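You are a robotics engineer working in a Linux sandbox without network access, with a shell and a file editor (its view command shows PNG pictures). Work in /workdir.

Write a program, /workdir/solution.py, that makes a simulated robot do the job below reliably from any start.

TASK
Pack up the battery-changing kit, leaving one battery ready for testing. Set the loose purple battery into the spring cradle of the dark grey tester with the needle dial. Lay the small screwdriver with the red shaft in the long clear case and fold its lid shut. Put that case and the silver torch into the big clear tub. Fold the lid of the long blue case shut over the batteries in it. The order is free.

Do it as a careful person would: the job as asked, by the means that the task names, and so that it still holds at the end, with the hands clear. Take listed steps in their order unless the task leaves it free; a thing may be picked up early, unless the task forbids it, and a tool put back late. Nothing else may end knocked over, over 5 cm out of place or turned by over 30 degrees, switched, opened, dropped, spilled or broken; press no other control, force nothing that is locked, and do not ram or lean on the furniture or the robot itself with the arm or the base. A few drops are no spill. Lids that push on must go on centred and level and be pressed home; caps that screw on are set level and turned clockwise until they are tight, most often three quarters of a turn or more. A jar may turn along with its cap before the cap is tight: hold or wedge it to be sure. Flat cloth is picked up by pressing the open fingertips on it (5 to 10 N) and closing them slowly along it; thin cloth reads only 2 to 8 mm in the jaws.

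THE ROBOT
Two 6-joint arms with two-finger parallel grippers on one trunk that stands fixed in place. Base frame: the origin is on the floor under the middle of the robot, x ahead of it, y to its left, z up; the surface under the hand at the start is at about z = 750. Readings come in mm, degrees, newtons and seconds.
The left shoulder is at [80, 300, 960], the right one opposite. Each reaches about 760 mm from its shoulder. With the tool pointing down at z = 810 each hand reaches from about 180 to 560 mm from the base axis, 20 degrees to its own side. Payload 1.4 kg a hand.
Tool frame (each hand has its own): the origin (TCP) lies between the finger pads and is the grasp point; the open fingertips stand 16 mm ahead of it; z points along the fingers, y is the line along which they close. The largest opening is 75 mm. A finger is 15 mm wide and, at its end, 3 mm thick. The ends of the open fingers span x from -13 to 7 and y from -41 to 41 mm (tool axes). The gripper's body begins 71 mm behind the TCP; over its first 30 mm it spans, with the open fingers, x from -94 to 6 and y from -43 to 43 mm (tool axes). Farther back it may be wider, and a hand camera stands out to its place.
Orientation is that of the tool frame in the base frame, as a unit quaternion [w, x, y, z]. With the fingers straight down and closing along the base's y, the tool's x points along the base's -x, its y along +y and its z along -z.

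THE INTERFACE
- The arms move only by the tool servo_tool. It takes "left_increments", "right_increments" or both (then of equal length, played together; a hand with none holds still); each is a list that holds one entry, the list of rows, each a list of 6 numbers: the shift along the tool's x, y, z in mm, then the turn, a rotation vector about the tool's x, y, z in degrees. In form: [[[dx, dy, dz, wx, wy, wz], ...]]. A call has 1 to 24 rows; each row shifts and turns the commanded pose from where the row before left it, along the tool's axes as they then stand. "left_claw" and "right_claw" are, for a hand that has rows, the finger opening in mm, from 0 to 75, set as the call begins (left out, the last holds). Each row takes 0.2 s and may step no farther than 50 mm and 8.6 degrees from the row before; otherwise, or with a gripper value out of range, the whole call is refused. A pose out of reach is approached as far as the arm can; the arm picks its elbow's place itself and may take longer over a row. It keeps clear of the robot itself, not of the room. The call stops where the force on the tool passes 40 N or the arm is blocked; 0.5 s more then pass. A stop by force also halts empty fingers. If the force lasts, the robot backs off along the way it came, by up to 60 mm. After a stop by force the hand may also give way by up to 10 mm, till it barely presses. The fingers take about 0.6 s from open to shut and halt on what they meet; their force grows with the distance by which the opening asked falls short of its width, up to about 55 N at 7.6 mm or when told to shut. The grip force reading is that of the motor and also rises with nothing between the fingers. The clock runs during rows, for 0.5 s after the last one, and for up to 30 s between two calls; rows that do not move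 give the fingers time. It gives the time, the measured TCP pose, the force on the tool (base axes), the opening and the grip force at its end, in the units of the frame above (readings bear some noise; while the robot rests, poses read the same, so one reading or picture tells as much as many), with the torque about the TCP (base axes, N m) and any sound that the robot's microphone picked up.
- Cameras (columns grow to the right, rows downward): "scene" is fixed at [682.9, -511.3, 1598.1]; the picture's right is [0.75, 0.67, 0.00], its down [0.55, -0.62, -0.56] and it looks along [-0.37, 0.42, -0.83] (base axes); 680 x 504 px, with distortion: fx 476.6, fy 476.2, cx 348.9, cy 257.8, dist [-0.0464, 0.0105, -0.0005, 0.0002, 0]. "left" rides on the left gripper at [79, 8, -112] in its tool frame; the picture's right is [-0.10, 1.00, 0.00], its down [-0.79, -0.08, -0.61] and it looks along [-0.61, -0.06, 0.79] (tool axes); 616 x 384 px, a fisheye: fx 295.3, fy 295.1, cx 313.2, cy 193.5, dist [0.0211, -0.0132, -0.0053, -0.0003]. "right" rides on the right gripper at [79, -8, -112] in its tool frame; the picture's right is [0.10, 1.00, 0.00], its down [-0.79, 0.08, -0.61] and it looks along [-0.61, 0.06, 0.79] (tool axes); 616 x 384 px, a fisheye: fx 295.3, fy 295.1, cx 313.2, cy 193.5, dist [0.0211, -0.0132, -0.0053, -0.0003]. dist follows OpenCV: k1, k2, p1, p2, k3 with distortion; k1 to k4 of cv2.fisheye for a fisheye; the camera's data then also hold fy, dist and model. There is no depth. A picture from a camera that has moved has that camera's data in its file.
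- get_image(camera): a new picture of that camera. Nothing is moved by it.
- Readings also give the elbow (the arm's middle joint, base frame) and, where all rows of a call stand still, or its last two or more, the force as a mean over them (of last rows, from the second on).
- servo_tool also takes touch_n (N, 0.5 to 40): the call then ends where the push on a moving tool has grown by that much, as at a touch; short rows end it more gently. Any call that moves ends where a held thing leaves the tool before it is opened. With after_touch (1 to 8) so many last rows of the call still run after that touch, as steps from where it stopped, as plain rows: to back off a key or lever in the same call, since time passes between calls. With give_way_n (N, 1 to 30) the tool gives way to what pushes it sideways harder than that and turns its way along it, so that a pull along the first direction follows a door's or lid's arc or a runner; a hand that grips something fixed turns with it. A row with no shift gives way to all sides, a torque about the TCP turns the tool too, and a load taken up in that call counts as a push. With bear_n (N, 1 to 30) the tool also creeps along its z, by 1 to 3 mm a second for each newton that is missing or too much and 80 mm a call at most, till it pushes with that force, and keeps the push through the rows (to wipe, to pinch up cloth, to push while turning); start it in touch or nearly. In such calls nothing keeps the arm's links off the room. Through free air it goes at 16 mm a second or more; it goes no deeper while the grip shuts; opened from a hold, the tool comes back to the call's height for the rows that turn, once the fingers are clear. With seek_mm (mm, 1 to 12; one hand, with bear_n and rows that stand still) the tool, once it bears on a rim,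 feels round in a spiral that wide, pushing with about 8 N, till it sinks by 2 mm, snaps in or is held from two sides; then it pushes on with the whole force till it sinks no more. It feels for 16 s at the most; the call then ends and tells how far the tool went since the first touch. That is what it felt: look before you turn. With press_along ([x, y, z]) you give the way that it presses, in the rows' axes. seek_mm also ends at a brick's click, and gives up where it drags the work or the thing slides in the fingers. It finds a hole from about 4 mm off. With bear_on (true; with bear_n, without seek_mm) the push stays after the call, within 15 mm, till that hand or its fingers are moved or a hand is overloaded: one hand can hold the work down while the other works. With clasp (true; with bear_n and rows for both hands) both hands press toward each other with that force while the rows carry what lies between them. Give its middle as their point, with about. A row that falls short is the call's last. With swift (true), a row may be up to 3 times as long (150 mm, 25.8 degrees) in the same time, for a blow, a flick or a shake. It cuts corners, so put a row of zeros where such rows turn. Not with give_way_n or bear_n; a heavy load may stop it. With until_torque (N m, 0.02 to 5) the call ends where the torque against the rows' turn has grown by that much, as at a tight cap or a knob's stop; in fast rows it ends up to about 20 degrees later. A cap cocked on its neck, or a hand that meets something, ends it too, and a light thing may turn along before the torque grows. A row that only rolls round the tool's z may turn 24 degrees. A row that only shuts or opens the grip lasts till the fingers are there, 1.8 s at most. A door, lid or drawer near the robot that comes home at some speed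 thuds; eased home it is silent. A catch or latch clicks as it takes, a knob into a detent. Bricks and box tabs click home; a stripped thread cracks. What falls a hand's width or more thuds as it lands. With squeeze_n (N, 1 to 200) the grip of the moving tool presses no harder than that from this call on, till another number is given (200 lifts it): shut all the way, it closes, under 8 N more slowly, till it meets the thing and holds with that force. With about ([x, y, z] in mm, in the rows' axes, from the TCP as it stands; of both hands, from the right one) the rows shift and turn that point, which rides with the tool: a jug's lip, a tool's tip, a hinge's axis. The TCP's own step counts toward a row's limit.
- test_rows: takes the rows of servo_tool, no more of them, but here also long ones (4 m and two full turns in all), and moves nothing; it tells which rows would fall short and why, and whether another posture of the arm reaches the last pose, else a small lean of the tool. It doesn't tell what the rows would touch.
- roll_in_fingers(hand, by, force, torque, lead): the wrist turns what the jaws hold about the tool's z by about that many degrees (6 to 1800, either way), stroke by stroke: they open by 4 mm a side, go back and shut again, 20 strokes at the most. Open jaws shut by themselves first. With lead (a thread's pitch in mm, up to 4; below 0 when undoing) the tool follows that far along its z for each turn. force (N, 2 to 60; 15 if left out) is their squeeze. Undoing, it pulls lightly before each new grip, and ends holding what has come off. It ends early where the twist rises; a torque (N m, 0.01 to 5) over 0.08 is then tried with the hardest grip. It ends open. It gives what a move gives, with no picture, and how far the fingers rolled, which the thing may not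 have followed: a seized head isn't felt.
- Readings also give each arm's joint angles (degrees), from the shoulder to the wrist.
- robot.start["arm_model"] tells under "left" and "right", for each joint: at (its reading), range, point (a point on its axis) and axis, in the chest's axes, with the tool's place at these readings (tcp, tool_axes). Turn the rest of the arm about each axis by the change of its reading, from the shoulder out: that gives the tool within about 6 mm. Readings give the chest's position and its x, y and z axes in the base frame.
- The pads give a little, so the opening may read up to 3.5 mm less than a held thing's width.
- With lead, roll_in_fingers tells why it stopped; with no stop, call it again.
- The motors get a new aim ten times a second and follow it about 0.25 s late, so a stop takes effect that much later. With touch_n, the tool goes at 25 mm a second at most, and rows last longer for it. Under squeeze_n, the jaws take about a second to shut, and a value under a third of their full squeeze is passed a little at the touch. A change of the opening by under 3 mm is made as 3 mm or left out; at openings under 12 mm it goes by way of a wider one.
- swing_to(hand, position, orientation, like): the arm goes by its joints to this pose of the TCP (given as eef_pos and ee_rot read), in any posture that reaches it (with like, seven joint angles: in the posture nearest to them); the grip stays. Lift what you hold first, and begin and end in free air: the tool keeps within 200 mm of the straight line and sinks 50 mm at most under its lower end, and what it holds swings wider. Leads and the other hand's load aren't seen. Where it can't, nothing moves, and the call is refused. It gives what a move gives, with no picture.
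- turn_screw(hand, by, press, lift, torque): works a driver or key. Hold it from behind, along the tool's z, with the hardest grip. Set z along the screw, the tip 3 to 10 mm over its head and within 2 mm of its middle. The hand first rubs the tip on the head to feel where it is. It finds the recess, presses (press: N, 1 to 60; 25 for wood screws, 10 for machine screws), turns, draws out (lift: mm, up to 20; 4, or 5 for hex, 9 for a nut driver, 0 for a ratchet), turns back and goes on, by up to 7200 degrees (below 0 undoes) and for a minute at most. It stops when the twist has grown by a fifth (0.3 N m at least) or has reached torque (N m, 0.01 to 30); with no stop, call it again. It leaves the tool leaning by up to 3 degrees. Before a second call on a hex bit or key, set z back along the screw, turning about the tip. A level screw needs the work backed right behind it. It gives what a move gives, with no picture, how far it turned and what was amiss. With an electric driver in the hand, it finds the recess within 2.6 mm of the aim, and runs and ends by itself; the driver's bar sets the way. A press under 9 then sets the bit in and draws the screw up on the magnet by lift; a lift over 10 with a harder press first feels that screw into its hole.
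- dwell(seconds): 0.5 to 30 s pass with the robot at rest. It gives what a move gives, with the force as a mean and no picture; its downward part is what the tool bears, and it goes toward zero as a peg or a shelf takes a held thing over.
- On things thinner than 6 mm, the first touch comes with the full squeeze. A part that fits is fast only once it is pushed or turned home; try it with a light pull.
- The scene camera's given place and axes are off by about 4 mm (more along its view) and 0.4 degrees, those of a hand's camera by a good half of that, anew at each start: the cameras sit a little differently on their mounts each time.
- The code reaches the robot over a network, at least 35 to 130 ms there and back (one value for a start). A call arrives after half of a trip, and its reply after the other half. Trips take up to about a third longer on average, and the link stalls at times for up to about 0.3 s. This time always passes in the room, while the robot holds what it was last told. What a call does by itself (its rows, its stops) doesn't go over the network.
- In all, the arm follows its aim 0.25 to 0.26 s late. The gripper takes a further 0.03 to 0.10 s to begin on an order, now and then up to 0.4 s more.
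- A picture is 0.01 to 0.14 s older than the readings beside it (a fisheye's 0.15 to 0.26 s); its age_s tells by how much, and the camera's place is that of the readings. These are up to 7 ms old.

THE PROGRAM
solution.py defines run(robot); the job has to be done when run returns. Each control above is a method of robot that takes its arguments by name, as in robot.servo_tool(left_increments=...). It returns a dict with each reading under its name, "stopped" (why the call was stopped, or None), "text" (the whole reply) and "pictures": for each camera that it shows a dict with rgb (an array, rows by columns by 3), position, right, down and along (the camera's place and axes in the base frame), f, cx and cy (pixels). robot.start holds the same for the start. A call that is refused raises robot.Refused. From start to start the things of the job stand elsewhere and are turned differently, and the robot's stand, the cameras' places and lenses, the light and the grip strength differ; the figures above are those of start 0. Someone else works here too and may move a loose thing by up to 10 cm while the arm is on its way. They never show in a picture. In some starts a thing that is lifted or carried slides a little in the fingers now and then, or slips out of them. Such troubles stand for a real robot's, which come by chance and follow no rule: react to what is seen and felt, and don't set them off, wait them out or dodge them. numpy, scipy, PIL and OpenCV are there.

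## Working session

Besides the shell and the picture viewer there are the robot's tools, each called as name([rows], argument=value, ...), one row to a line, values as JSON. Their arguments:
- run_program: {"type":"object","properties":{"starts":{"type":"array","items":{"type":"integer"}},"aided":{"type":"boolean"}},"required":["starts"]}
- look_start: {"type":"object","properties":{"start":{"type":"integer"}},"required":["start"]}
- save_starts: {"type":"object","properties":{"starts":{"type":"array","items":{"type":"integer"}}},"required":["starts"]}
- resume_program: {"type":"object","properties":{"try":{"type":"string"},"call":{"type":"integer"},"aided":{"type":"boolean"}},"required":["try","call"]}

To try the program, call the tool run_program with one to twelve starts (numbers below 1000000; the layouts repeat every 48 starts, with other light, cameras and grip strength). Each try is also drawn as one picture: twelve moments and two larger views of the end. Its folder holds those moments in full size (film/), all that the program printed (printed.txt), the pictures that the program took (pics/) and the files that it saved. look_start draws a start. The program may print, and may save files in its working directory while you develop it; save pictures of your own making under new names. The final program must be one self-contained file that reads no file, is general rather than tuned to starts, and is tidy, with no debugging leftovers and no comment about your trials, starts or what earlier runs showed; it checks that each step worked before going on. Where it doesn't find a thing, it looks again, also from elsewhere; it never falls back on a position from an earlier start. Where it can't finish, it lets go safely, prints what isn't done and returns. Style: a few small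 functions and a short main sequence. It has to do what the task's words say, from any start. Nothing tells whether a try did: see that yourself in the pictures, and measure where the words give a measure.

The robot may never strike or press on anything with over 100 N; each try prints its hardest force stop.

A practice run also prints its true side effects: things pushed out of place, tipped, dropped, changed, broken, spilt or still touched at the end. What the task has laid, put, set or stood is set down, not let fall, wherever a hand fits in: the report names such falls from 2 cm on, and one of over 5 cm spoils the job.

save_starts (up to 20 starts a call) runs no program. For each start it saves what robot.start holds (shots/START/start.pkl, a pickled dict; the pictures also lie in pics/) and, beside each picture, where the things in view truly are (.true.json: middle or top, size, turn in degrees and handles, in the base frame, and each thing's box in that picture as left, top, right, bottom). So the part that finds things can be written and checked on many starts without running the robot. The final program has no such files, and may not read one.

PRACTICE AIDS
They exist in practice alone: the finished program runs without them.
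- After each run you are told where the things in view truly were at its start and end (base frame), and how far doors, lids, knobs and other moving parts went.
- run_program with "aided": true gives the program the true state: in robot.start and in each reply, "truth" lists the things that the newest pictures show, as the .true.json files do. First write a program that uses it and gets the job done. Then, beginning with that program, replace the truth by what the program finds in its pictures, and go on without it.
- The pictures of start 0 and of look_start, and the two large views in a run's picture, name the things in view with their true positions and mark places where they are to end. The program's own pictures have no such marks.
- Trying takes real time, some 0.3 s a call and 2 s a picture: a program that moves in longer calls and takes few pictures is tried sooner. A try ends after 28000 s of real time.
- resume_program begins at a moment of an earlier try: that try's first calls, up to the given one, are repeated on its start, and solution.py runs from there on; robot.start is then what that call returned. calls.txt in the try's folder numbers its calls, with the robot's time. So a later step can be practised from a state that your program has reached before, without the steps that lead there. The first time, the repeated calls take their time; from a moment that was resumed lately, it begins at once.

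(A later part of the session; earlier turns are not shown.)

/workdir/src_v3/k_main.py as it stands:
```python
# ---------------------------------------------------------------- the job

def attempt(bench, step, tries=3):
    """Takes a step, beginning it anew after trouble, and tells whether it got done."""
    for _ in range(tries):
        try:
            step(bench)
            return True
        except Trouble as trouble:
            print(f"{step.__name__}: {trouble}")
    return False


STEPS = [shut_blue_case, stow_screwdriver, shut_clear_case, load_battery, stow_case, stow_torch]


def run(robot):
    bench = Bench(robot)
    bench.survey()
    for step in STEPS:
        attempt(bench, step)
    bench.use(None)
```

```bash
cd /workdir && ls && wc -l src/*.py
```

```text
ba.py
bat.pkl
bl.sh
boxcal.py
build.py
dev.py
e1.py
e2.py
e3.py
e4.py
e5.py
e6.py
e7.py
e8.py
ed.py
ex1.py
ex2.py
ex3.py
ex4.py
ex5.py
ex_base.py
fake.py
fit2.py
fitk.py
geo.py
kin.py
lg.sh
mont.py
o.txt
o1.txt
o2.txt
orth.py
p005_0.pkl
p005_12.pkl
p005_7.pkl
p006.pkl
p1.py
par.sh
pics
reba.py
runs
shapefit.py
shots
solution.py
src
src_v1
src_v2
src_v3
src_v4
start0
t1.py
t10.py
t11.py
t12.py
t13.py
t14.py
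t15.py
t16.py
t17.py
t18.py
t19.py
t2.py
t20.py
t21.py
t22.py
t3.py
t30.py
t31.py
t32.py
t33.py
t34.py
t35.py
t36.py
t37.py
t38.py
t39.py
t4.py
t40.py
t41.py
t42.py
t43.py
t44.py
t45.py
t46.py
t47.py
t48.py
t5.py
t50.py
t51.py
t52.py
t53.py
t54.py
t55.py
t56.py
t57.py
t58.py
t59.py
t6.py
t7.py
t8.py
t9.py
tr.py
tubfit.pkl
tubfit2.pkl
v
   95 src/a_geometry.py
  111 src/b_chain.py
  226 src/c_views.py
  149 src/d_room.py
   93 src/e_things.py
  129 src/f_finding.py
  158 src/g_arm.py
  157 src/h_bench.py
  211 src/i_carry.py
  291 src/j_steps.py
   38 src/k_main.py
  126 src/z_dev.py
 1784 total
```

```bash
cd /workdir && cat src/i_carry.py
```

```text
# ---------------------------------------------------------------- planning to pick and place

BUDGET = 45
VIA_TABLE = Route(9)        # stands for laying a thing down somewhere else first


class Plan(NamedTuple):
    """A hold is the pose, in the tool's frame, of the line along which a thing is gripped."""
    cost: float
    arm: Arm
    hold: np.ndarray
    route: Route


class Detour(NamedTuple):
    cost: float
    plan: Plan
    pose: np.ndarray


class Spots(NamedTuple):
    """Where a thing may be laid: (cost, pose) pairs, the height of the floor there, and the room round it.

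    sequel is a pose that the thing is to be brought to from there, and rolls are the
    (cost, angle) pairs by which the hand has to lean sideways.
    """
    poses: list
    floor: float
    room: Room
    sequel: np.ndarray = None
    rolls: tuple = ()


def both_ways(values):
    return np.unique([sign * value for value in values for sign in (1, -1)])


def holds(grasp):
    """The ways to hold a thing, as (cost, hold) pairs."""
    for x, flip, pitch in itertools.product(grasp.stations, (0, 180), both_ways((0, 11, 22, 32, 42))):
        hold = shift(grasp.depth * Z) @ inv(shift(x * X) @ turn(pitch * Y) @ turn(flip * Z) @ DOWN)
        covered = apply(inv(hold), [[5, 0, 16], [6, 0, 0], [-5, 0, 16], [-20, 0, 1]])[:, 0]
        if not grasp.keep_off or min(covered * np.sign(x)) > grasp.keep_off:
            yield abs(abs(x) - abs(grasp.stations[0])) / 20 + (pitch / 20) ** 2, hold


def tools_at(thing, poses, hold, rolls):
    """The tool's poses with the held thing at each of the poses and the hand leaning sideways by each roll."""
    leans = np.array([shift(thing.grasp.height * Z) @ turn(roll * X) @ inv(hold) for roll in rolls])
    return (np.array(poses)[:, None] @ leans).reshape(-1, 4, 4)


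def pick_route(arm, thing, pose, hold, room, budget):
    rolls = both_ways(thing.grasp.rolls)
    wanted = tools_at(thing, [pose], hold, rolls)
    goals = raised(wanted, hand_shape(thing.grasp.width + 2), pose[2, 3] + 1)
    shallow = (goals - wanted)[:, 2, 3] / abs(16 - thing.grasp.depth)
    costs = np.where(shallow < 0.65, (rolls / 12) ** 2 + 12 * shallow ** 2, np.inf)
    return best_route(arm.chain, costs, goals, hand_shape(thing.grasp.opening), room, budget)


def place_route(arm, thing, hold, spots, budget):
    hand, load = hand_shape(thing.grasp.release), thing.as_load(hold)
    ease, most = (25, 43) if any(thing.grasp.rolls) else (13, 27)
    leans = spots.rolls or [((roll / ease) ** 2, roll) for roll in (0, 10, 19, 27, 35, 43) if roll <= most]
    roll_costs, rolls = zip(*{(cost, sign * roll) for cost, roll in leans for sign in (1, -1)})
    costs, poses = zip(*spots.poses)
    costs = np.add.outer(costs, roll_costs).ravel()
    goals = raised(tools_at(thing, poses, hold, rolls), np.vstack([hand, load]), spots.floor)
    if spots.sequel is not None:
        ends = tools_at(thing, [spots.sequel], hold, rolls)
        costs = costs + np.where(arm.chain.may_reach(shift(-8 * arm.inward(ends[0])) @ ends),
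                                 spots.room.crowding(ends, hand[hand[:, 2] < -5]), np.inf)
    brushing = load + 0.1 * (load.mean(0) - load)
    return best_route(arm.chain, costs, goals, np.vstack([hand, brushing]), spots.room, budget)


def plan_carry(bench, thing, spots, budget=BUDGET, detour=VIA_TABLE):
    """The best arm, hold and way to pick a thing up so that it can be laid on one of the spots."""
    room = bench.room(thing)

    def rate(option, budget):
        arm, hold = option
        pick = pick_route(arm, thing, thing.pose, hold, room, budget) or detour
        place = pick and place_route(arm, thing, hold, spots, budget - pick.cost)
        return place and Plan(pick.cost + place.cost, arm, hold, pick)

    return cheapest([(cost, (arm, hold)) for arm in bench.arms for cost, hold in holds(thing.grasp)], rate, budget)


def plan_pick(bench, thing, pose, room):
    """The best arm, hold and way to get the jaws round a thing at a pose."""
    def rate(option, budget):
        route = pick_route(option[0], thing, pose, option[1], room, budget)
        return route and Plan(route.cost, *option, route)

    plan = cheapest([(2 * cost, (arm, hold)) for arm in bench.arms for cost, hold in holds(thing.grasp)], rate, 2 * BUDGET)
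    if not plan:
        raise Trouble(f"neither hand reaches the {thing.name}")
    return plan


def table_spots(bench, thing, arm, hold):
    """Free places on the table, near to a thing's last one, where an arm can have it with a hold."""
    room, (edge, _), shape = bench.room(thing), bench.area[0], balls(thing.kind.bulk[::7], 10)
    poses = np.array([flat_pose(*where) for where in lattice(edge + np.arange(60, 400, 40), np.arange(-320, 330, 40), np.arange(0, 360, 20))])
    poses = poses[arm.chain.may_reach(shift(-25 * arm.inward(thing.pose)) @ tools_at(thing, poses, hold, [0]))]
    costs = room.crowding(poses, shape) + [norm(difference(pose, thing.pose) / [150, 150, 150, 90, 90, 90]) for pose in poses]
    return Spots([(costs[i], poses[i]) for i in np.argsort(costs)[:40]], TABLE, room)


def plan_detour(bench, thing, plan):
    """A plan to lay a thing where the plan's arm can take it with the plan's hold, and that spot."""
    spots = table_spots(bench, thing, plan.arm, plan.hold)

    def rate(pose, budget):
        pick = pick_route(plan.arm, thing, pose, plan.hold, spots.room, budget)
        first = pick and plan_carry(bench, thing, spots._replace(poses=[(0, pose)]), budget - pick.cost, None)
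        return first and Detour(first.cost + pick.cost, first, pose)

    return cheapest(spots.poses, rate, BUDGET)


# ---------------------------------------------------------------- picking and placing

def approach(bench, arm, thing, route, close_look=True, claw=None):
    """Goes down a route till just short of its goal, looking at the thing that it leads to; gives the corrected goal."""
    bench.use(arm)
    arm.swing(arm.chain.motors_for(route.top)[0], claw=None if arm.held else 75)
    views = [bench.look(arm), bench.overlook()]
    bench.mind_others(views, thing, arm.held)
    change = bench.confirm(thing, views if thing is bench.tub else views[:1]) if thing else np.eye(4)
    if claw is not None:
        arm.set_jaws(claw)
    arm.way_out = [route.top]
    arm.slide(change @ route.near, rest=2)
    if close_look:
        change = bench.confirm(thing, [bench.look(arm), views[0]]) @ change
    arm.way_out = [change @ route.near, route.top]
    arm.settle(change @ route.near, tolerance=2)
    return change @ route.goal


def pick(bench, thing, plan):
    arm, grasp = plan.arm, thing.grasp
    goal = approach(bench, arm, thing, plan.route, claw=grasp.opening)
    arm.slide(goal, pace=8)
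    if arm.settle(goal) > 5:
        raise Trouble(f"the jaws do not get round the {thing.name}")
    arm.set_jaws(0, squeeze_n=30)
    if not grasp.width - 5 < arm.gap < grasp.width + 3:
        arm.set_jaws(grasp.opening)
        thing.known = False
        raise Trouble(f"the jaws missed the {thing.name}")
    line = inv(arm.pose) @ thing.pose @ shift(grasp.height * Z)
    along, across = unit(line[:3, 0] * [1, 0, 1]), np.sign(line[1, 1]) * Y
    arm.take(thing, frame([along, across, np.cross(along, across)], line[:3, 3] * [1, 0, 1]))
    arm.way_out = [shift(20 * Z) @ arm.pose] + arm.way_out[1:]


def let_go(arm, base):
    """Opens the jaws as far as there is room for them, and notes where the thing now lies."""
    thing, line = arm.held, arm.pose @ arm.hold
    arm.take(None)
    thing.lay(line, base)
    arm.relax()
    arm.set_jaws(thing.grasp.release)
    if arm.gap < thing.grasp.release - 2:
        arm.set_jaws(arm.gap)


def put_down(bench, arm, spots, target=None, close_look=False):
    thing = arm.held
    route = place_route(arm, thing, arm.hold, spots, np.inf)
    if not route:
        raise Trouble(f"there is no way to lay the {thing.name} down as it is held")
    goal = approach(bench, arm, target, route, close_look)
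    arm.slide(goal, pace=8)
    arm.settle(goal, tolerance=2, tries=2)
    let_go(arm, spots.floor)
    arm.withdraw(rest=2)
    thing.known = thing.find([bench.look(arm)], margin=-0.15)
    if not thing.known:
        raise Trouble(f"the {thing.name} is not to be seen where it was laid")


def put_back(bench):
    """Lays whatever is in a hand back on the table."""
    for arm in bench.arms:
        if arm.held:
            put_down(bench, arm, table_spots(bench, arm.held, arm, arm.hold))


def take_up(bench, thing, spots):
    """Gets a thing into a hand that can lay it on one of the spots, and gives that hand's arm."""
    for arm in bench.arms:
        if arm.held is thing and place_route(arm, thing, arm.hold, spots, np.inf):
            return arm
    put_back(bench)
    bench.locate(thing)
    plan = plan_carry(bench, thing, spots)
    if plan and plan.route.goal is None:
        detour = plan_detour(bench, thing, plan)
        if detour:
            pick(bench, thing, detour.plan)
            put_down(bench, detour.plan.arm, Spots([(0, detour.pose)], TABLE, bench.room(thing)))
        plan = plan_carry(bench, thing, spots, detour=None)
    if not plan:
        raise Trouble(f"neither hand can take the {thing.name} to its place")
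    pick(bench, thing, plan)
    return plan.arm
```

```bash
cd /workdir && cat src/j_steps.py src/k_main.py
```

```text
# ---------------------------------------------------------------- the steps of the job

CASE_FLOOR, TUB_FLOOR, CRADLE_FLOOR = TABLE + 4, TABLE + 7, TABLE + 10
PLATE, SEAT = 25, 17        # in the tester's frame: the x of the plus contact and the z of a seated battery's axis
TILT = 18                   # of the battery as its plus end goes in


def either_end(pose):
    return [pose, pose @ turn(180 * Z)]


def stow_screwdriver(bench):
    screwdriver, case = bench.screwdriver, bench.clear_case
    bench.locate(case, screwdriver)
    spots = Spots([(cost, pose) for cost, y in ((0, -8), (0.7, -14)) for pose in either_end(case.pose @ shift([0, y, 4]))],
                  CASE_FLOOR, bench.room(screwdriver))
    put_down(bench, take_up(bench, screwdriver, spots), spots, case, close_look=True)
    if np.any(abs(apply(inv(case.pose), screwdriver.points())[:, :2]) > [106, 34]):
        raise Trouble("the screwdriver does not lie in the clear case")
    bench.things.remove(screwdriver)


class Stroke(NamedTuple):
    """A route to behind an open lid, and the poses that lead from there down onto the shut lid."""
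    cost: float
    arm: Arm
    route: Route
    arc: np.ndarray


def plan_stroke(bench, case, size):
    _, width, height = size
    tips = np.array([apply(case.pose @ hinge(width, height, angle), [0, 13 - width / 2, height + 10])
                     for angle in np.linspace(120, 0, 13)])
    hand, room, others = hand_shape(0), bench.room(), bench.room(case)

    def rate(option, budget):
        arm, yaw, lean = option
        bearing = heading(tips[6] - arm.chain.points[0])
        arc = np.array([shift(tip) for tip in tips - tips[6]]) @ leaning(arm.chain, tips[6], bearing + yaw, lean) @ shift(-15 * Z)
        if any(arm.chain.reaches(pose) is None for pose in arc[::4]):
            return None
        cost = others.crowding(arc, hand).max()
        route = route_to(arm.chain, arc[0], hand, room, budget - cost)
        return route and Stroke(cost + route.cost, arm, route, arc)

    return cheapest([((lean / 15) ** 2 + abs(yaw) / 100, (arm, yaw, lean)) for arm in bench.arms
                     for yaw in both_ways((0, 35, 70, 100)) for lean in (0, 10, 20, 30, 40)], rate, BUDGET)


def shut_lid(bench, case, size, shut):
    bench.locate(case)
    stroke = plan_stroke(bench, case, size)
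    if not stroke:
        raise Trouble(f"neither hand can get behind the lid of the {case.name}")
    arm = stroke.arm
    arc = approach(bench, arm, case, stroke.route, close_look=False, claw=0) @ inv(stroke.arc[0]) @ stroke.arc
    arm.slide(arc[0], pace=12)
    arm.way_out = [raised(arc[-1], hand_shape(0), FREE_AIR)]
    arm.follow(arc[1:])
    latched = "click" in arm.reply["text"] or any(
        arm.press(shift(-4 * Z) @ arc[-1], -force * Z) < 1 or "click" in arm.reply["text"] for force in (4, 8, 12))
    arm.way_out = [shift(30 * Z) @ arc[-1], stroke.route.top]
    arm.withdraw(rest=2)
    arm.set_jaws(75)
    views = [bench.look(arm), bench.overlook()]
    case.kind = max(case.kind, shut, key=lambda kind: fit_outline(kind, case.pose, views).agreement)
    case.known = case.find(views[:1])
    if case.kind is not shut or not latched:
        raise Trouble(f"the lid of the {case.name} is not shut")


def shut_clear_case(bench):
    shut_lid(bench, bench.clear_case, CLEAR_SIZE, CLEAR_SHUT)


def shut_blue_case(bench):
    shut_lid(bench, bench.blue_case, BLUE_SIZE, BLUE_SHUT)


RIM = Grasp((0,), 108, 0, 14, 40, 40, (0, 6, 12))


def drag_tub(bench, move):
    """Slides the tub over the table by its rim."""
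    tub, rim, before = bench.tub, Thing("tub", TUB, 0, RIM), bench.tub.pose
    put_back(bench)
    side = min((tub.pose @ turn(angle * Z) for angle in range(0, 360, 90)), key=lambda side: side[0, 1])
    plan = plan_pick(bench, rim, side @ shift([0, 109, 0]) @ turn(-10 * X), bench.room())
    arm, goal = plan.arm, approach(bench, plan.arm, tub, plan.route, close_look=False, claw=RIM.opening)
    arm.slide(goal, pace=8)
    arm.settle(goal)
    arm.set_jaws(0, squeeze_n=15)
    arm.way_out = [shift(move) @ pose for pose in arm.way_out]
    try:
        arm.slide(shift(move) @ goal, pace=6, rest=2)
    finally:
        arm.relax()
        arm.set_jaws(RIM.opening)
        tub.move_to(arm.pose @ inv(goal) @ tub.pose)
        bench.tub_pulled += difference(tub.pose, before)[:3] * [1, 1, 0]
        tub.lay(tub.pose, TABLE)
        tub.known = False
    bench.locate(tub)


def reach_tub(bench, plan):
    """Gives the outcome of plan(), having pulled the tub nearer if there was none."""
    tub, here, outcome = bench.tub, bench.tub.pose, plan()
    room, shape = bench.room(tub, *tub.contents), balls(tub.kind.bulk, 4)
    arm = min(bench.arms, key=lambda arm: norm(arm.chain.points[0] - here[:3, 3]))
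    for length, angle in itertools.product((30, 55, 80, 105), (0, 25, -25, 50, -50)):
        move = apply(turn(angle * Z), length * arm.inward(here))
        if not outcome and room.clearance(between(here, shift(move) @ here, 15), shape).min() > 0:
            tub.move_to(shift(0.8 * move) @ here)
            helps = plan()
            tub.move_to(here)
            if helps:
                drag_tub(bench, move)
                outcome = plan()
                break
    if not outcome:
        raise Trouble("neither hand reaches into the tub")
    return outcome


def return_tub(bench):
    if norm(bench.tub_pulled) > 25:
        drag_tub(bench, -bench.tub_pulled)


def case_spots(bench, side):
    poses = [(cost, pose) for cost, y in ((0, -12), (1.5, -24)) for pose in either_end(bench.tub.pose @ turn(side * Z) @ shift([0, y, 7]))]
    return Spots(poses, TUB_FLOOR, bench.room(bench.clear_case))


def torch_spots(bench, case_pose):
    """Places on the tub's floor beside a case that has the given pose."""
    case, tub = bench.clear_case, bench.tub
    side = min(range(0, 360, 90), key=lambda side: apply(inv(tub.pose @ turn(side * Z)), case_pose[:3, 3])[1])
    poses = [(abs(x) / 30, pose) for x in (-14, 0, 14) for y in (44, 54, 64)
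             for pose in either_end(tub.pose @ turn(side * Z) @ shift([x, y, 7]))]
    others = [thing.points() for thing in bench.things if thing not in (case, bench.torch) and thing.known]
    return Spots(poses, TUB_FLOOR, Room(others + [apply(case_pose, case.kind.bulk)]))


class Side(NamedTuple):
    cost: float
    angle: float


def stow_case(bench):
    def rate(side, budget):
        spots = case_spots(bench, side)
        first = plan_carry(bench, bench.clear_case, spots, budget)
        second = first and plan_carry(bench, bench.torch, torch_spots(bench, spots.poses[0][1]), budget - first.cost)
        return second and Side(first.cost + second.cost, side)

    bench.locate(bench.tub, bench.clear_case, bench.torch)
    side = reach_tub(bench, lambda: cheapest([(0, 90), (0, 270), (3, 0), (3, 180)], rate, 1.4 * BUDGET))
    spots = case_spots(bench, side.angle)
    put_down(bench, take_up(bench, bench.clear_case, spots), spots, bench.tub)
    bench.tub.contents.append(bench.clear_case)


def stow_torch(bench):
    bench.locate(bench.tub, bench.torch)
    reach_tub(bench, lambda: plan_carry(bench, bench.torch, torch_spots(bench, bench.clear_case.pose)))
    spots = torch_spots(bench, bench.clear_case.pose)
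    put_down(bench, take_up(bench, bench.torch, spots), spots, bench.tub)
    bench.tub.contents.append(bench.torch)


def in_cradle(tester, x, z, tilt, y=0.0):
    """The battery's pose with the middle of its plus end at x, y and z and its minus end raised by tilt."""
    return tester.pose @ shift([x, y, z]) @ turn(tilt * Y) @ shift([-25, 0, -7])


def off_seat(bench):
    """How far the battery's minus and plus ends are from their seats, along the tester's axes."""
    ends = apply(inv(bench.tester.pose) @ bench.battery.pose, [[-25, 0, 7], [25, 0, 7]])
    return ends - [[PLATE - 50, 0, SEAT], [PLATE, 0, SEAT]]


def between_contacts(bench):
    return np.all(abs(off_seat(bench)) < [[4, 5, 12], [4, 5, 7]])


def meet_plate(bench, arm, grip):
    """Slides the battery along the cradle till its plus end meets the plate."""
    for lift in (2, 3.5, 2, 5):
        arm.slide(in_cradle(bench.tester, PLATE + 2, SEAT + lift, TILT) @ grip, pace=3, rest=2)
        bench.confirm(bench.tester, [bench.look(arm)])
        plus_end = apply(inv(bench.tester.pose) @ arm.pose @ inv(grip), [25, 0, 7])
        if plus_end[0] > PLATE - 1.5:
            return plus_end
    raise Trouble("the battery does not get to the plate")


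def insert_battery(bench):
    """Sets the battery's plus end against the cradle's plate and levels it, which pushes the spring back."""
    battery, tester = bench.battery, bench.tester
    entry = PLATE - 6, SEAT + 3, TILT
    spots = Spots([(0, in_cradle(tester, *entry))], CRADLE_FLOOR, bench.room(battery),
                  in_cradle(tester, PLATE + 6, SEAT + 2, 3), ((0, 42), (2, 36)))
    arm = take_up(bench, battery, spots)
    goal = approach(bench, arm, tester, place_route(arm, battery, arm.hold, spots, np.inf))
    grip = inv(in_cradle(tester, *entry)) @ goal
    arm.slide(shift(7 * Z) @ goal, pace=8)
    arm.settle(shift(7 * Z) @ goal)
    arm.slide(goal, pace=3)
    arm.settle(goal, tolerance=2, tries=2)
    meet_plate(bench, arm, grip)
    push = apply(tester.pose, [0.15, 0.15 * np.sign(goal[:3, 2] @ tester.pose[:3, 1]), -1]) - tester.pose[:3, 3]
    arm.follow([in_cradle(tester, PLATE + 1, SEAT, tilt) @ grip for tilt in (TILT, TILT, 16, 14, 12, 10, 8, 7)],
               forces=[force * push for force in (1, 2, 3, 4, 5, 6, 6, 6)], rest=2)
    let_go(arm, CRADLE_FLOOR + 2)
    arm.way_out[0] = shift(32 * unit(Z - arm.pose[:3, 2])) @ arm.pose
    arm.withdraw()


def free_battery(bench):
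    """Takes a battery that lies askew out of the cradle, minus end first so that the spring lets go of it."""
    battery = bench.battery
    plan = plan_pick(bench, battery, battery.pose, bench.room(battery))
    pick(bench, battery, plan)
    arm, pivot = plan.arm, battery.pose @ shift([25, 0, 7])
    arm.follow([pivot @ turn(tilt * Y) @ inv(pivot) @ arm.pose for tilt in (0, 5, 10, 15, 20)], forces=5 * [-4 * Z])
    arm.relax()
    arm.way_out[0] = shift(20 * Z) @ arm.pose
    put_back(bench)


ASTRIDE = Grasp((0,), 7, 21, 9, 9, 9, (0, 10, 19, 27, 35, 43))


def plan_press(bench):
    """The best arm and route to bring the fingertips astride the battery in its seat."""
    seat = in_cradle(bench.tester, PLATE, SEAT, 0)
    return plan_pick(bench, Thing("cradle", BATTERY, 0, ASTRIDE), seat, bench.room(bench.battery))


def inspect_cradle(bench):
    """Finds the battery in pictures from two sides, which tell its height too."""
    plan, views = plan_press(bench), []
    arm, top = plan.arm, plan.route.top
    bench.use(arm)
    for distance in (130, 0):
        arm.swing(arm.chain.motors_for(shift(distance * arm.inward(top)) @ top)[0], claw=75)
        views.append(bench.look(arm))
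    bench.tester.known = bench.tester.find(views)
    bench.battery.known = bench.battery.find(views, freedoms=LOOSE)
    if not (bench.tester.known and bench.battery.known):
        raise Trouble("the battery is not to be seen in the tester")


def press_battery(bench):
    """Presses the battery down with the fingertips astride it, nearer to its higher end."""
    plan, tester = plan_press(bench), bench.tester
    arm = plan.arm
    minus, plus = off_seat(bench)
    _, y, z = (minus + plus) / 2
    goal = approach(bench, arm, tester, plan.route, claw=ASTRIDE.opening)
    along, across = tester.pose[:3, 0], tester.pose[:3, 1]
    goal = shift(np.clip(1.5 * (plus[2] - minus[2]), -10, 10) * along + np.clip(y, -1.5, 1.5) * across) @ goal
    fingers = unit(goal[:3, 2] - along * (along @ goal[:3, 2]))
    astride = shift((y - np.clip(y, -1.5, 1.5)) * across + z * Z) @ goal
    arm.slide(shift(-10 * fingers) @ astride, pace=8)
    arm.settle(shift(-10 * fingers) @ astride)
    arm.slide(astride, pace=4)
    arm.press(goal, 8 * unit(fingers - Z))
    arm.relax()
    arm.way_out[0] = shift(-32 * fingers) @ arm.pose
    arm.withdraw()


def load_battery(bench):
    battery, tester = bench.battery, bench.tester
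    bench.locate(tester, battery)
    if not between_contacts(bench):
        if np.all(abs(off_seat(bench)) < 15):
            free_battery(bench)
        insert_battery(bench)
    for presses in range(4):
        inspect_cradle(bench)
        if not between_contacts(bench):
            break
        if off_seat(bench)[:, 2].mean() < (2.3 if presses else 1.5):
            return
        press_battery(bench)
    raise Trouble("the battery does not sit in the cradle")
# ---------------------------------------------------------------- the job

JOB = {     # each step with its words and the step that it has to wait for
    shut_blue_case: ("shut the blue case", None),
    stow_screwdriver: ("lay the screwdriver in the clear case", None),
    shut_clear_case: ("shut the clear case", stow_screwdriver),
    load_battery: ("set the battery into the tester", None),
    stow_case: ("put the clear case into the tub", shut_clear_case),
    stow_torch: ("put the torch into the tub", None),
    return_tub: ("push the tub back to its place", None),
}


def attempt(bench, step, tries=4):
    """Takes a step, beginning it anew after trouble, and tells whether it got done."""
    for _ in range(tries):
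        try:
            bench.locate(bench.tub)
            step(bench)
            return True
        except (Trouble, bench.robot.Refused) as trouble:
            print(f"{step.__name__}: {trouble}")
    return False


def run(robot):
    bench, done = Bench(robot), {None}
    bench.survey()
    for step in 2 * list(JOB):
        if step not in done and JOB[step][1] in done:
            if attempt(bench, step):
                done.add(step)
            else:
                attempt(bench, put_back)
    bench.use(None)
    for step in JOB:
        if step not in done:
            print("Not done:", JOB[step][0])
```

```bash
cd /workdir && cat src/a_geometry.py src/b_chain.py src/d_room.py
```

```text
"""Packs up the battery-changing kit and leaves one battery in the tester.

Lengths are in mm, angles in degrees, poses are 4 x 4 matrices in the base frame.
"""
import functools
import itertools
from typing import NamedTuple

import cv2
import numpy as np
from scipy import sparse
from scipy.optimize import least_squares, minimize
from scipy.spatial import cKDTree
from scipy.spatial.transform import Rotation

TABLE = 750.0
X, Y, Z = np.eye(3)
inv, norm = np.linalg.inv, np.linalg.norm


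class Trouble(Exception):
    """A step did not work out; the message says how."""


# ---------------------------------------------------------------- geometry

def turn(vector):
    """The pose that turns by a rotation vector."""
    result = np.eye(4)
    result[:3, :3] = cv2.Rodrigues(np.radians(np.asarray(vector, float)))[0]
    return result


def shift(vector):
    result = np.eye(4)
    result[:3, 3] = vector
    return result


def step_pose(step):
    return shift(step[:3]) @ turn(step[3:])


def angles(pose):
    """The rotation vector of a pose."""
    return np.degrees(Rotation.from_matrix(pose[:3, :3]).as_rotvec())


def difference(pose, other):
    """The shift and the turn, along the base's axes, that lead from other to pose."""
    return np.r_[pose[:3, 3] - other[:3, 3], angles(pose[:3, :3] @ other[:3, :3].T)]


def nudged(pose, change):
    """The pose after a shift and a turn along the base's axes; undoes difference."""
    result = turn(change[3:]) @ pose
    result[:3, 3] = pose[:3, 3] + change[:3]
    return result


def frame(axes, origin):
    u, _, v = np.linalg.svd(np.array(axes, float).T)
    result = shift(origin)
    result[:3, :3] = u @ v
    return result


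def apply(pose, points):
    return np.asarray(points) @ pose[:3, :3].T + pose[:3, 3]


def flat_pose(x, y, yaw):
    """The pose of a thing that lies on the table."""
    return shift([x, y, TABLE]) @ turn(yaw * Z)


def heading(vector):
    return np.degrees(np.arctan2(vector[1], vector[0]))


def unit(vectors):
    return vectors / norm(vectors, axis=-1, keepdims=True)


def lattice(xs, ys, zs):
    return np.stack(np.meshgrid(xs, ys, zs, indexing="ij"), -1).reshape(-1, 3).astype(float)


def between(start, end, pace, turn_pace=6.0):
    """Poses on the straight line from start to end, the last one being end."""
    change = difference(end, start)
    count = int(np.ceil(max(norm(change[:3]) / pace, norm(change[3:]) / turn_pace, 1)))
    return [nudged(start, change * (i + 1) / count) for i in range(count)]


# ---------------------------------------------------------------- the arm's model

WRIST = np.array([-44, 0, -166])


class Chain:
    """One arm's kinematics, as read from the motors and as it truly stands.

    errors holds the joints' zero errors (6), the camera's shift and turn on its mount (6)
    and the shift and lean of the arm's foot (6).
    """
    ERROR_SPREAD = np.array([1, 1, 1, 3, 2, 2, 0.5, 0.5, 0.8, 0.3, 0.3, 0.3, 10, 10, 6, 0.5, 1, 0.1])
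    SAG = np.array([0, 0.04, 0.13, 0.55, 0.8, 0])       # degrees for each N m
    MASSES = np.array([0, 1.3, 1.0, 0.35, 0.35, 0.7])   # kg, of the link after each joint
    STIFFNESS = np.array([70, 88, 90, 13, 5, 4])        # N m for each radian that a joint is held off its aim
    PLAY = np.array([0.145, 0.01, 0, 0, 0.04, 0.02])    # degrees that a joint trails its reading

    def __init__(self, start, side):
        model = start["arm_model"][side]
        chest = frame(start["chest axes"], start["chest position"])
        self.used = [i for i, axis in enumerate(model["axis"]) if np.any(axis)]
        self.home = np.array(model["at"])[self.used]
        self.limits = np.array(model["range"])[self.used]
        self.points = apply(chest, np.array(model["point"])[self.used])
        self.axes = np.array(model["axis"])[self.used] @ chest[:3, :3].T
        self.axes /= norm(self.axes, axis=1, keepdims=True)
        self.tool = chest @ frame(model["tool_axes"], model["tcp"])
        self.mount = inv(self.tool) @ camera_pose(start["pictures"][side])
        self.errors, self.likely_errors = np.zeros(18), np.zeros(18)

    def forward(self, joints):
        """The tool's pose and each joint's point and axis."""
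        pose, points, axes = np.eye(4), [], []
        for point, axis, angle in zip(self.points, self.axes, joints - self.home):
            points.append(pose[:3, :3] @ point + pose[:3, 3])
            axes.append(pose[:3, :3] @ axis)
            link = turn(axis * angle)
            link[:3, 3] = point - link[:3, :3] @ point
            pose = pose @ link
        return pose @ self.tool, np.array(points), np.array(axes)

    def inverse(self, pose, seed):
        """The joint angles nearest to seed that give the pose, and how far they miss it."""
        joints, weight = np.array(seed, float), np.array([1, 1, 1, 200, 200, 200])
        for _ in range(30):
            now, points, axes = self.forward(joints)
            turn_left = cv2.Rodrigues(pose[:3, :3] @ now[:3, :3].T)[0].ravel()
            miss = np.r_[pose[:3, 3] - now[:3, 3], turn_left] * weight
            if norm(miss) < 0.02:
                break
            slope = np.vstack([np.cross(axes, now[:3, 3] - points).T, axes.T]) * weight[:, None]
            step = np.degrees(np.linalg.solve(slope.T @ slope + 9 * np.eye(6), slope.T @ miss))
            joints = np.clip(joints + step / max(1, abs(step).max() / 25), *self.limits.T)
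        return joints, norm(miss)

    def sag(self, joints):
        """How far each joint gives under the arm's own weight."""
        tool, points, axes = self.forward(joints)
        centres = np.array([points[0], points[1:3].mean(0), points[2:4].mean(0), points[3],
                            points[4], apply(tool, [-43, 0, -90])])
        moments = [self.MASSES[i:] @ (centres[i:] - points[i]) for i in range(6)]
        return self.SAG * np.sum(np.cross(moments, -0.00981 * Z) * axes, 1)

    def strain(self, joints, force):
        """How far beyond these angles the joints have to aim for the tool to push with a force."""
        tool, points, axes = self.forward(joints)
        return np.degrees(np.sum(np.cross(tool[:3, 3] - points, force / 1000) * axes, 1) / self.STIFFNESS)

    def lean(self, errors):
        return shift(self.points[0]) @ step_pose(errors[12:]) @ shift(-self.points[0])

    def true_pose(self, links, errors):
        """The tool's true pose; links are the motors' angles with the sag added."""
        return self.lean(errors) @ self.forward(links + errors[:6])[0]

    def true_mount(self, errors):
        return step_pose(errors[6:12]) @ self.mount

    def true_camera(self, links, errors):
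        return self.true_pose(links, errors) @ self.true_mount(errors)

    def motors_for(self, pose, seed=None):
        """The motors' angles that truly give the pose, and how far they miss it."""
        if seed is None:
            bearing = heading(apply(pose, WRIST) - self.points[0])
            roll = (heading(-pose[:3, 0]) - bearing + 180) % 360 - 180
            seed = [bearing * self.axes[0, 2], 40, 90, 30, 90, roll * self.axes[5, 2]]
        links, miss = self.inverse(inv(self.lean(self.errors)) @ pose, seed)
        return links - self.errors[:6] - self.sag(links), miss

    def may_reach(self, poses):
        """A quick test, for an array of poses, of the elbow's stretch and the wrist's roll."""
        wrists = poses[:, :3, :3] @ WRIST + poses[:, :3, 3] - self.points[0]
        outward = unit(wrists * [1, 1, 0])
        across = np.cross(Z, outward)
        last_links = unit(poses[:, :3, 2] - across * np.sum(across * poses[:, :3, 2], 1, keepdims=True))
        stretch = norm(wrists - 74 * last_links - 20 * outward - 41 * Z, axis=1)
        return (stretch < 510) & (np.sum(across * poses[:, :3, 1], 1) > -0.5)

    def sees(self, pose, point):
        """Whether a point lies well within the picture of the hand's camera."""
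        right, down, along = apply(inv(pose @ self.mount), point)
        return abs(down) < 0.54 * along and abs(right) < along

    def reaches(self, pose):
        """The motors' angles for a pose that leaves the elbow bent and no joint at its end, else None."""
        if not self.may_reach(pose[None])[0]:
            return None
        motors, miss = self.motors_for(pose)
        spare = np.minimum(motors - self.limits[:, 0], self.limits[:, 1] - motors)
        return motors if miss < 0.2 and spare.min() > 4 and motors[2] > 42 else None
# ---------------------------------------------------------------- shapes and room to move

DOWN = np.diag([-1.0, 1, -1, 1])
FREE_AIR = TABLE + 140
AMPLE = 16.0
FINGER = np.array([                 # sections along the tool's z: z, x from, x to, thickness
    (16, -5, 5, 3), (0, -21, 6, 5.5), (-20, -41, 7, 11), (-34, -60, 8, 16), (-43, -92, 9, 22), (-62, -92, 10, 22)])
FINGER_MARKS = np.array([[5.3, -39.3, 12.5], [5.3, 39.3, 12.5]])


def block(low, high, spacing=6.0):
    """Points that fill a box."""
    return lattice(*(np.linspace(a, b, int(np.ceil((b - a) / spacing)) + 1) for a, b in zip(low, high)))


def rounded_square(half, z, count=48, stretch=1.018):
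    """A level ring that is a little longer along y than along x."""
    around = np.linspace(0, 2 * np.pi, count, endpoint=False)
    ring = np.c_[np.cos(around), np.sin(around), 0 * around]
    return half * ring / norm(ring, 3.4, axis=1, keepdims=True) * [1 / stretch, stretch, 0] + z * Z


def balls(points, radius=0.0):
    return np.c_[points, np.full(len(points), radius)]


def placed(pose, shape):
    return np.c_[apply(pose, shape[:, :3]), shape[:, 3]]


@functools.lru_cache
def hand_shape(gap):
    """The hand as balls in the tool's frame: rows of x, y, z and radius."""
    pieces = [[[80, 0, -118, 22], [-44, 0, -105, 34], [-82, 0, -88, 22], [-44, 0, -165, 40], [-44, 0, -235, 48]],
              balls(block((0, 0, -118), (60, 0, -118), 15), 10), balls(lattice(range(-86, 1, 12), [-36, 36], [-72]), 9),
              balls(lattice([-86, -1], [-22, -7, 7, 22], [-72]), 9)]
    for z in (14.5, 8, 0, -10, -21, -34, -52):
        back, front, thickness = (np.interp(-z, -FINGER[:, 0], FINGER[:, i]) for i in (1, 2, 3))
        xs = np.linspace(back + thickness / 3, front - thickness / 3, int((front - back) / (thickness / 2 + 6)) + 2)
        pieces.append(balls(lattice(xs, [(gap + thickness) / 2, -(gap + thickness) / 2], [z]), thickness / 2))
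    return np.vstack(pieces)


def lowest(poses, shape):
    return np.min(poses[..., 2, :3] @ shape[:, :3].T - shape[:, 3], -1) + poses[..., 2, 3]


def raised(poses, shape, floor):
    """The poses, lifted as far as it takes to keep the shape above a floor."""
    poses = np.array(poses)
    poses[..., 2, 3] += np.maximum(0, floor - lowest(poses, shape))
    return poses


def leaning(chain, position, yaw, lean):
    """A pose with the fingers down, but leaning away from the arm's foot."""
    return shift(position) @ turn(lean * unit(np.cross(position - chain.points[0], Z))) @ turn(yaw * Z) @ DOWN


class Room:
    """What a hand has to keep clear of: a floor, the beam that bears the arms and the given points."""
    BEAM = np.vstack([block((160, -430, 796), (160, 430, 860)), block((60, -430, 860), (160, 430, 860), 8)])

    def __init__(self, clouds, floor=TABLE):
        self.tree, self.floor = cKDTree(np.vstack([self.BEAM, *clouds])), floor

    def clearance(self, poses, shape):
        """For each pose, how far the shape stays from everything."""
        poses = np.array(poses)
        points = shape[:, :3] @ poses[:, :3, :3].transpose(0, 2, 1) + poses[:, None, :3, 3]
        free = np.where(shape[:, 2] < -25, points[..., 2] - self.floor, np.inf)
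        for part in (shape[:, 3] <= 11, shape[:, 3] > 11):
            nearest = self.tree.query(points[:, part], distance_upper_bound=AMPLE + shape[part, 3].max(initial=0))[0]
            free[:, part] = np.minimum(free[:, part], nearest)
        return np.min(free - shape[:, 3], 1)

    def crowding(self, poses, shape):
        """For each pose, what it costs to come so close to things."""
        clearance = self.clearance(poses, shape)
        return np.where(clearance > 2, 40 / clearance.clip(2, AMPLE) - 40 / AMPLE, np.inf)


BODY = Room([rounded_square(48, z) + [60, y, 0] for y in (-300, 300) for z in range(860, 1020, 8)], floor=0)


def clears_body(chain, stations, shape):
    """Whether the robot, which goes by its motors' angles, will let the hand pass by its own body."""
    way = np.linspace(stations[:-1], stations[1:], 6).reshape(-1, 6)
    return BODY.clearance([chain.forward(motors)[0] for motors in way], shape).min() > 12


def cheapest(options, rate, budget):
    """The best outcome of rate(option, budget left) over (cost, option) pairs, that cost added; or None."""
    best = None
    for cost, option in sorted(options, key=lambda pair: pair[0]):
        if cost + 0.3 >= budget:
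            break
        outcome = rate(option, budget - cost)
        if outcome and outcome.cost + cost < budget:
            budget = outcome.cost + cost
            best = outcome._replace(cost=budget)
    return best


class Route(NamedTuple):
    """A way down from free air: its top, a pose just short of the goal, and the goal."""
    cost: float
    top: np.ndarray = None
    near: np.ndarray = None
    goal: np.ndarray = None


def route_to(chain, goal, shape, room, budget):
    """The roomiest way down to a pose, or None; the camera sees that pose from its top, and its last leg runs along the fingers."""
    near = goal @ shift(-32 * Z)
    stations = [chain.reaches(goal), chain.reaches(near)]
    if any(motors is None for motors in stations) or not clears_body(chain, stations, shape):
        return None
    shape = np.vstack([shape, balls([apply(inv(goal), chain.forward(stations[0])[1][4])], 48)])
    least = room.crowding(between(near, goal, 8), shape).max()
    outward = unit((goal[:3, 3] - chain.points[0]) * [1, 1, 0])

    def rate(bend, budget):
        for back in (0, 35, 70, 105):
            top = raised(nudged(near @ shift(-back * Z), np.r_[-bend[0] * outward, bend[1] * np.cross(outward, Z)]), shape, FREE_AIR)
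            if chain.sees(top, goal[:3, 3]):
                break
        cost = room.crowding(between(top, near, 9), shape).max() - least if chain.may_reach(top[None])[0] else np.inf
        motors = chain.reaches(top) if cost < budget else None
        if motors is not None and clears_body(chain, [stations[1], motors], shape[:-1]):
            return Route(max(cost, 0), top, near, goal)

    bends = (0, 0), (30, 0), (0, 12), (30, 12), (70, 0), (70, 12), (0, 24), (-30, 0)
    return cheapest([(least + 0.02 * i, bend) for i, bend in enumerate(bends)], rate, budget)


def best_route(chain, costs, goals, shape, room, budget):
    """The best route to any of an array of goals, each of which has a cost of its own."""
    likely = chain.may_reach(goals) & (costs < budget)
    if not likely.any():
        return None
    options = [(cost + crowding, (goal, crowding)) for cost, goal, crowding
               in zip(costs[likely], goals[likely], room.crowding(goals[likely], shape))]

    def rate(option, budget):
        route = route_to(chain, option[0], shape, room, budget + option[1])
        return route and route._replace(cost=route.cost - option[1])

    return cheapest(options, rate, budget)
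```

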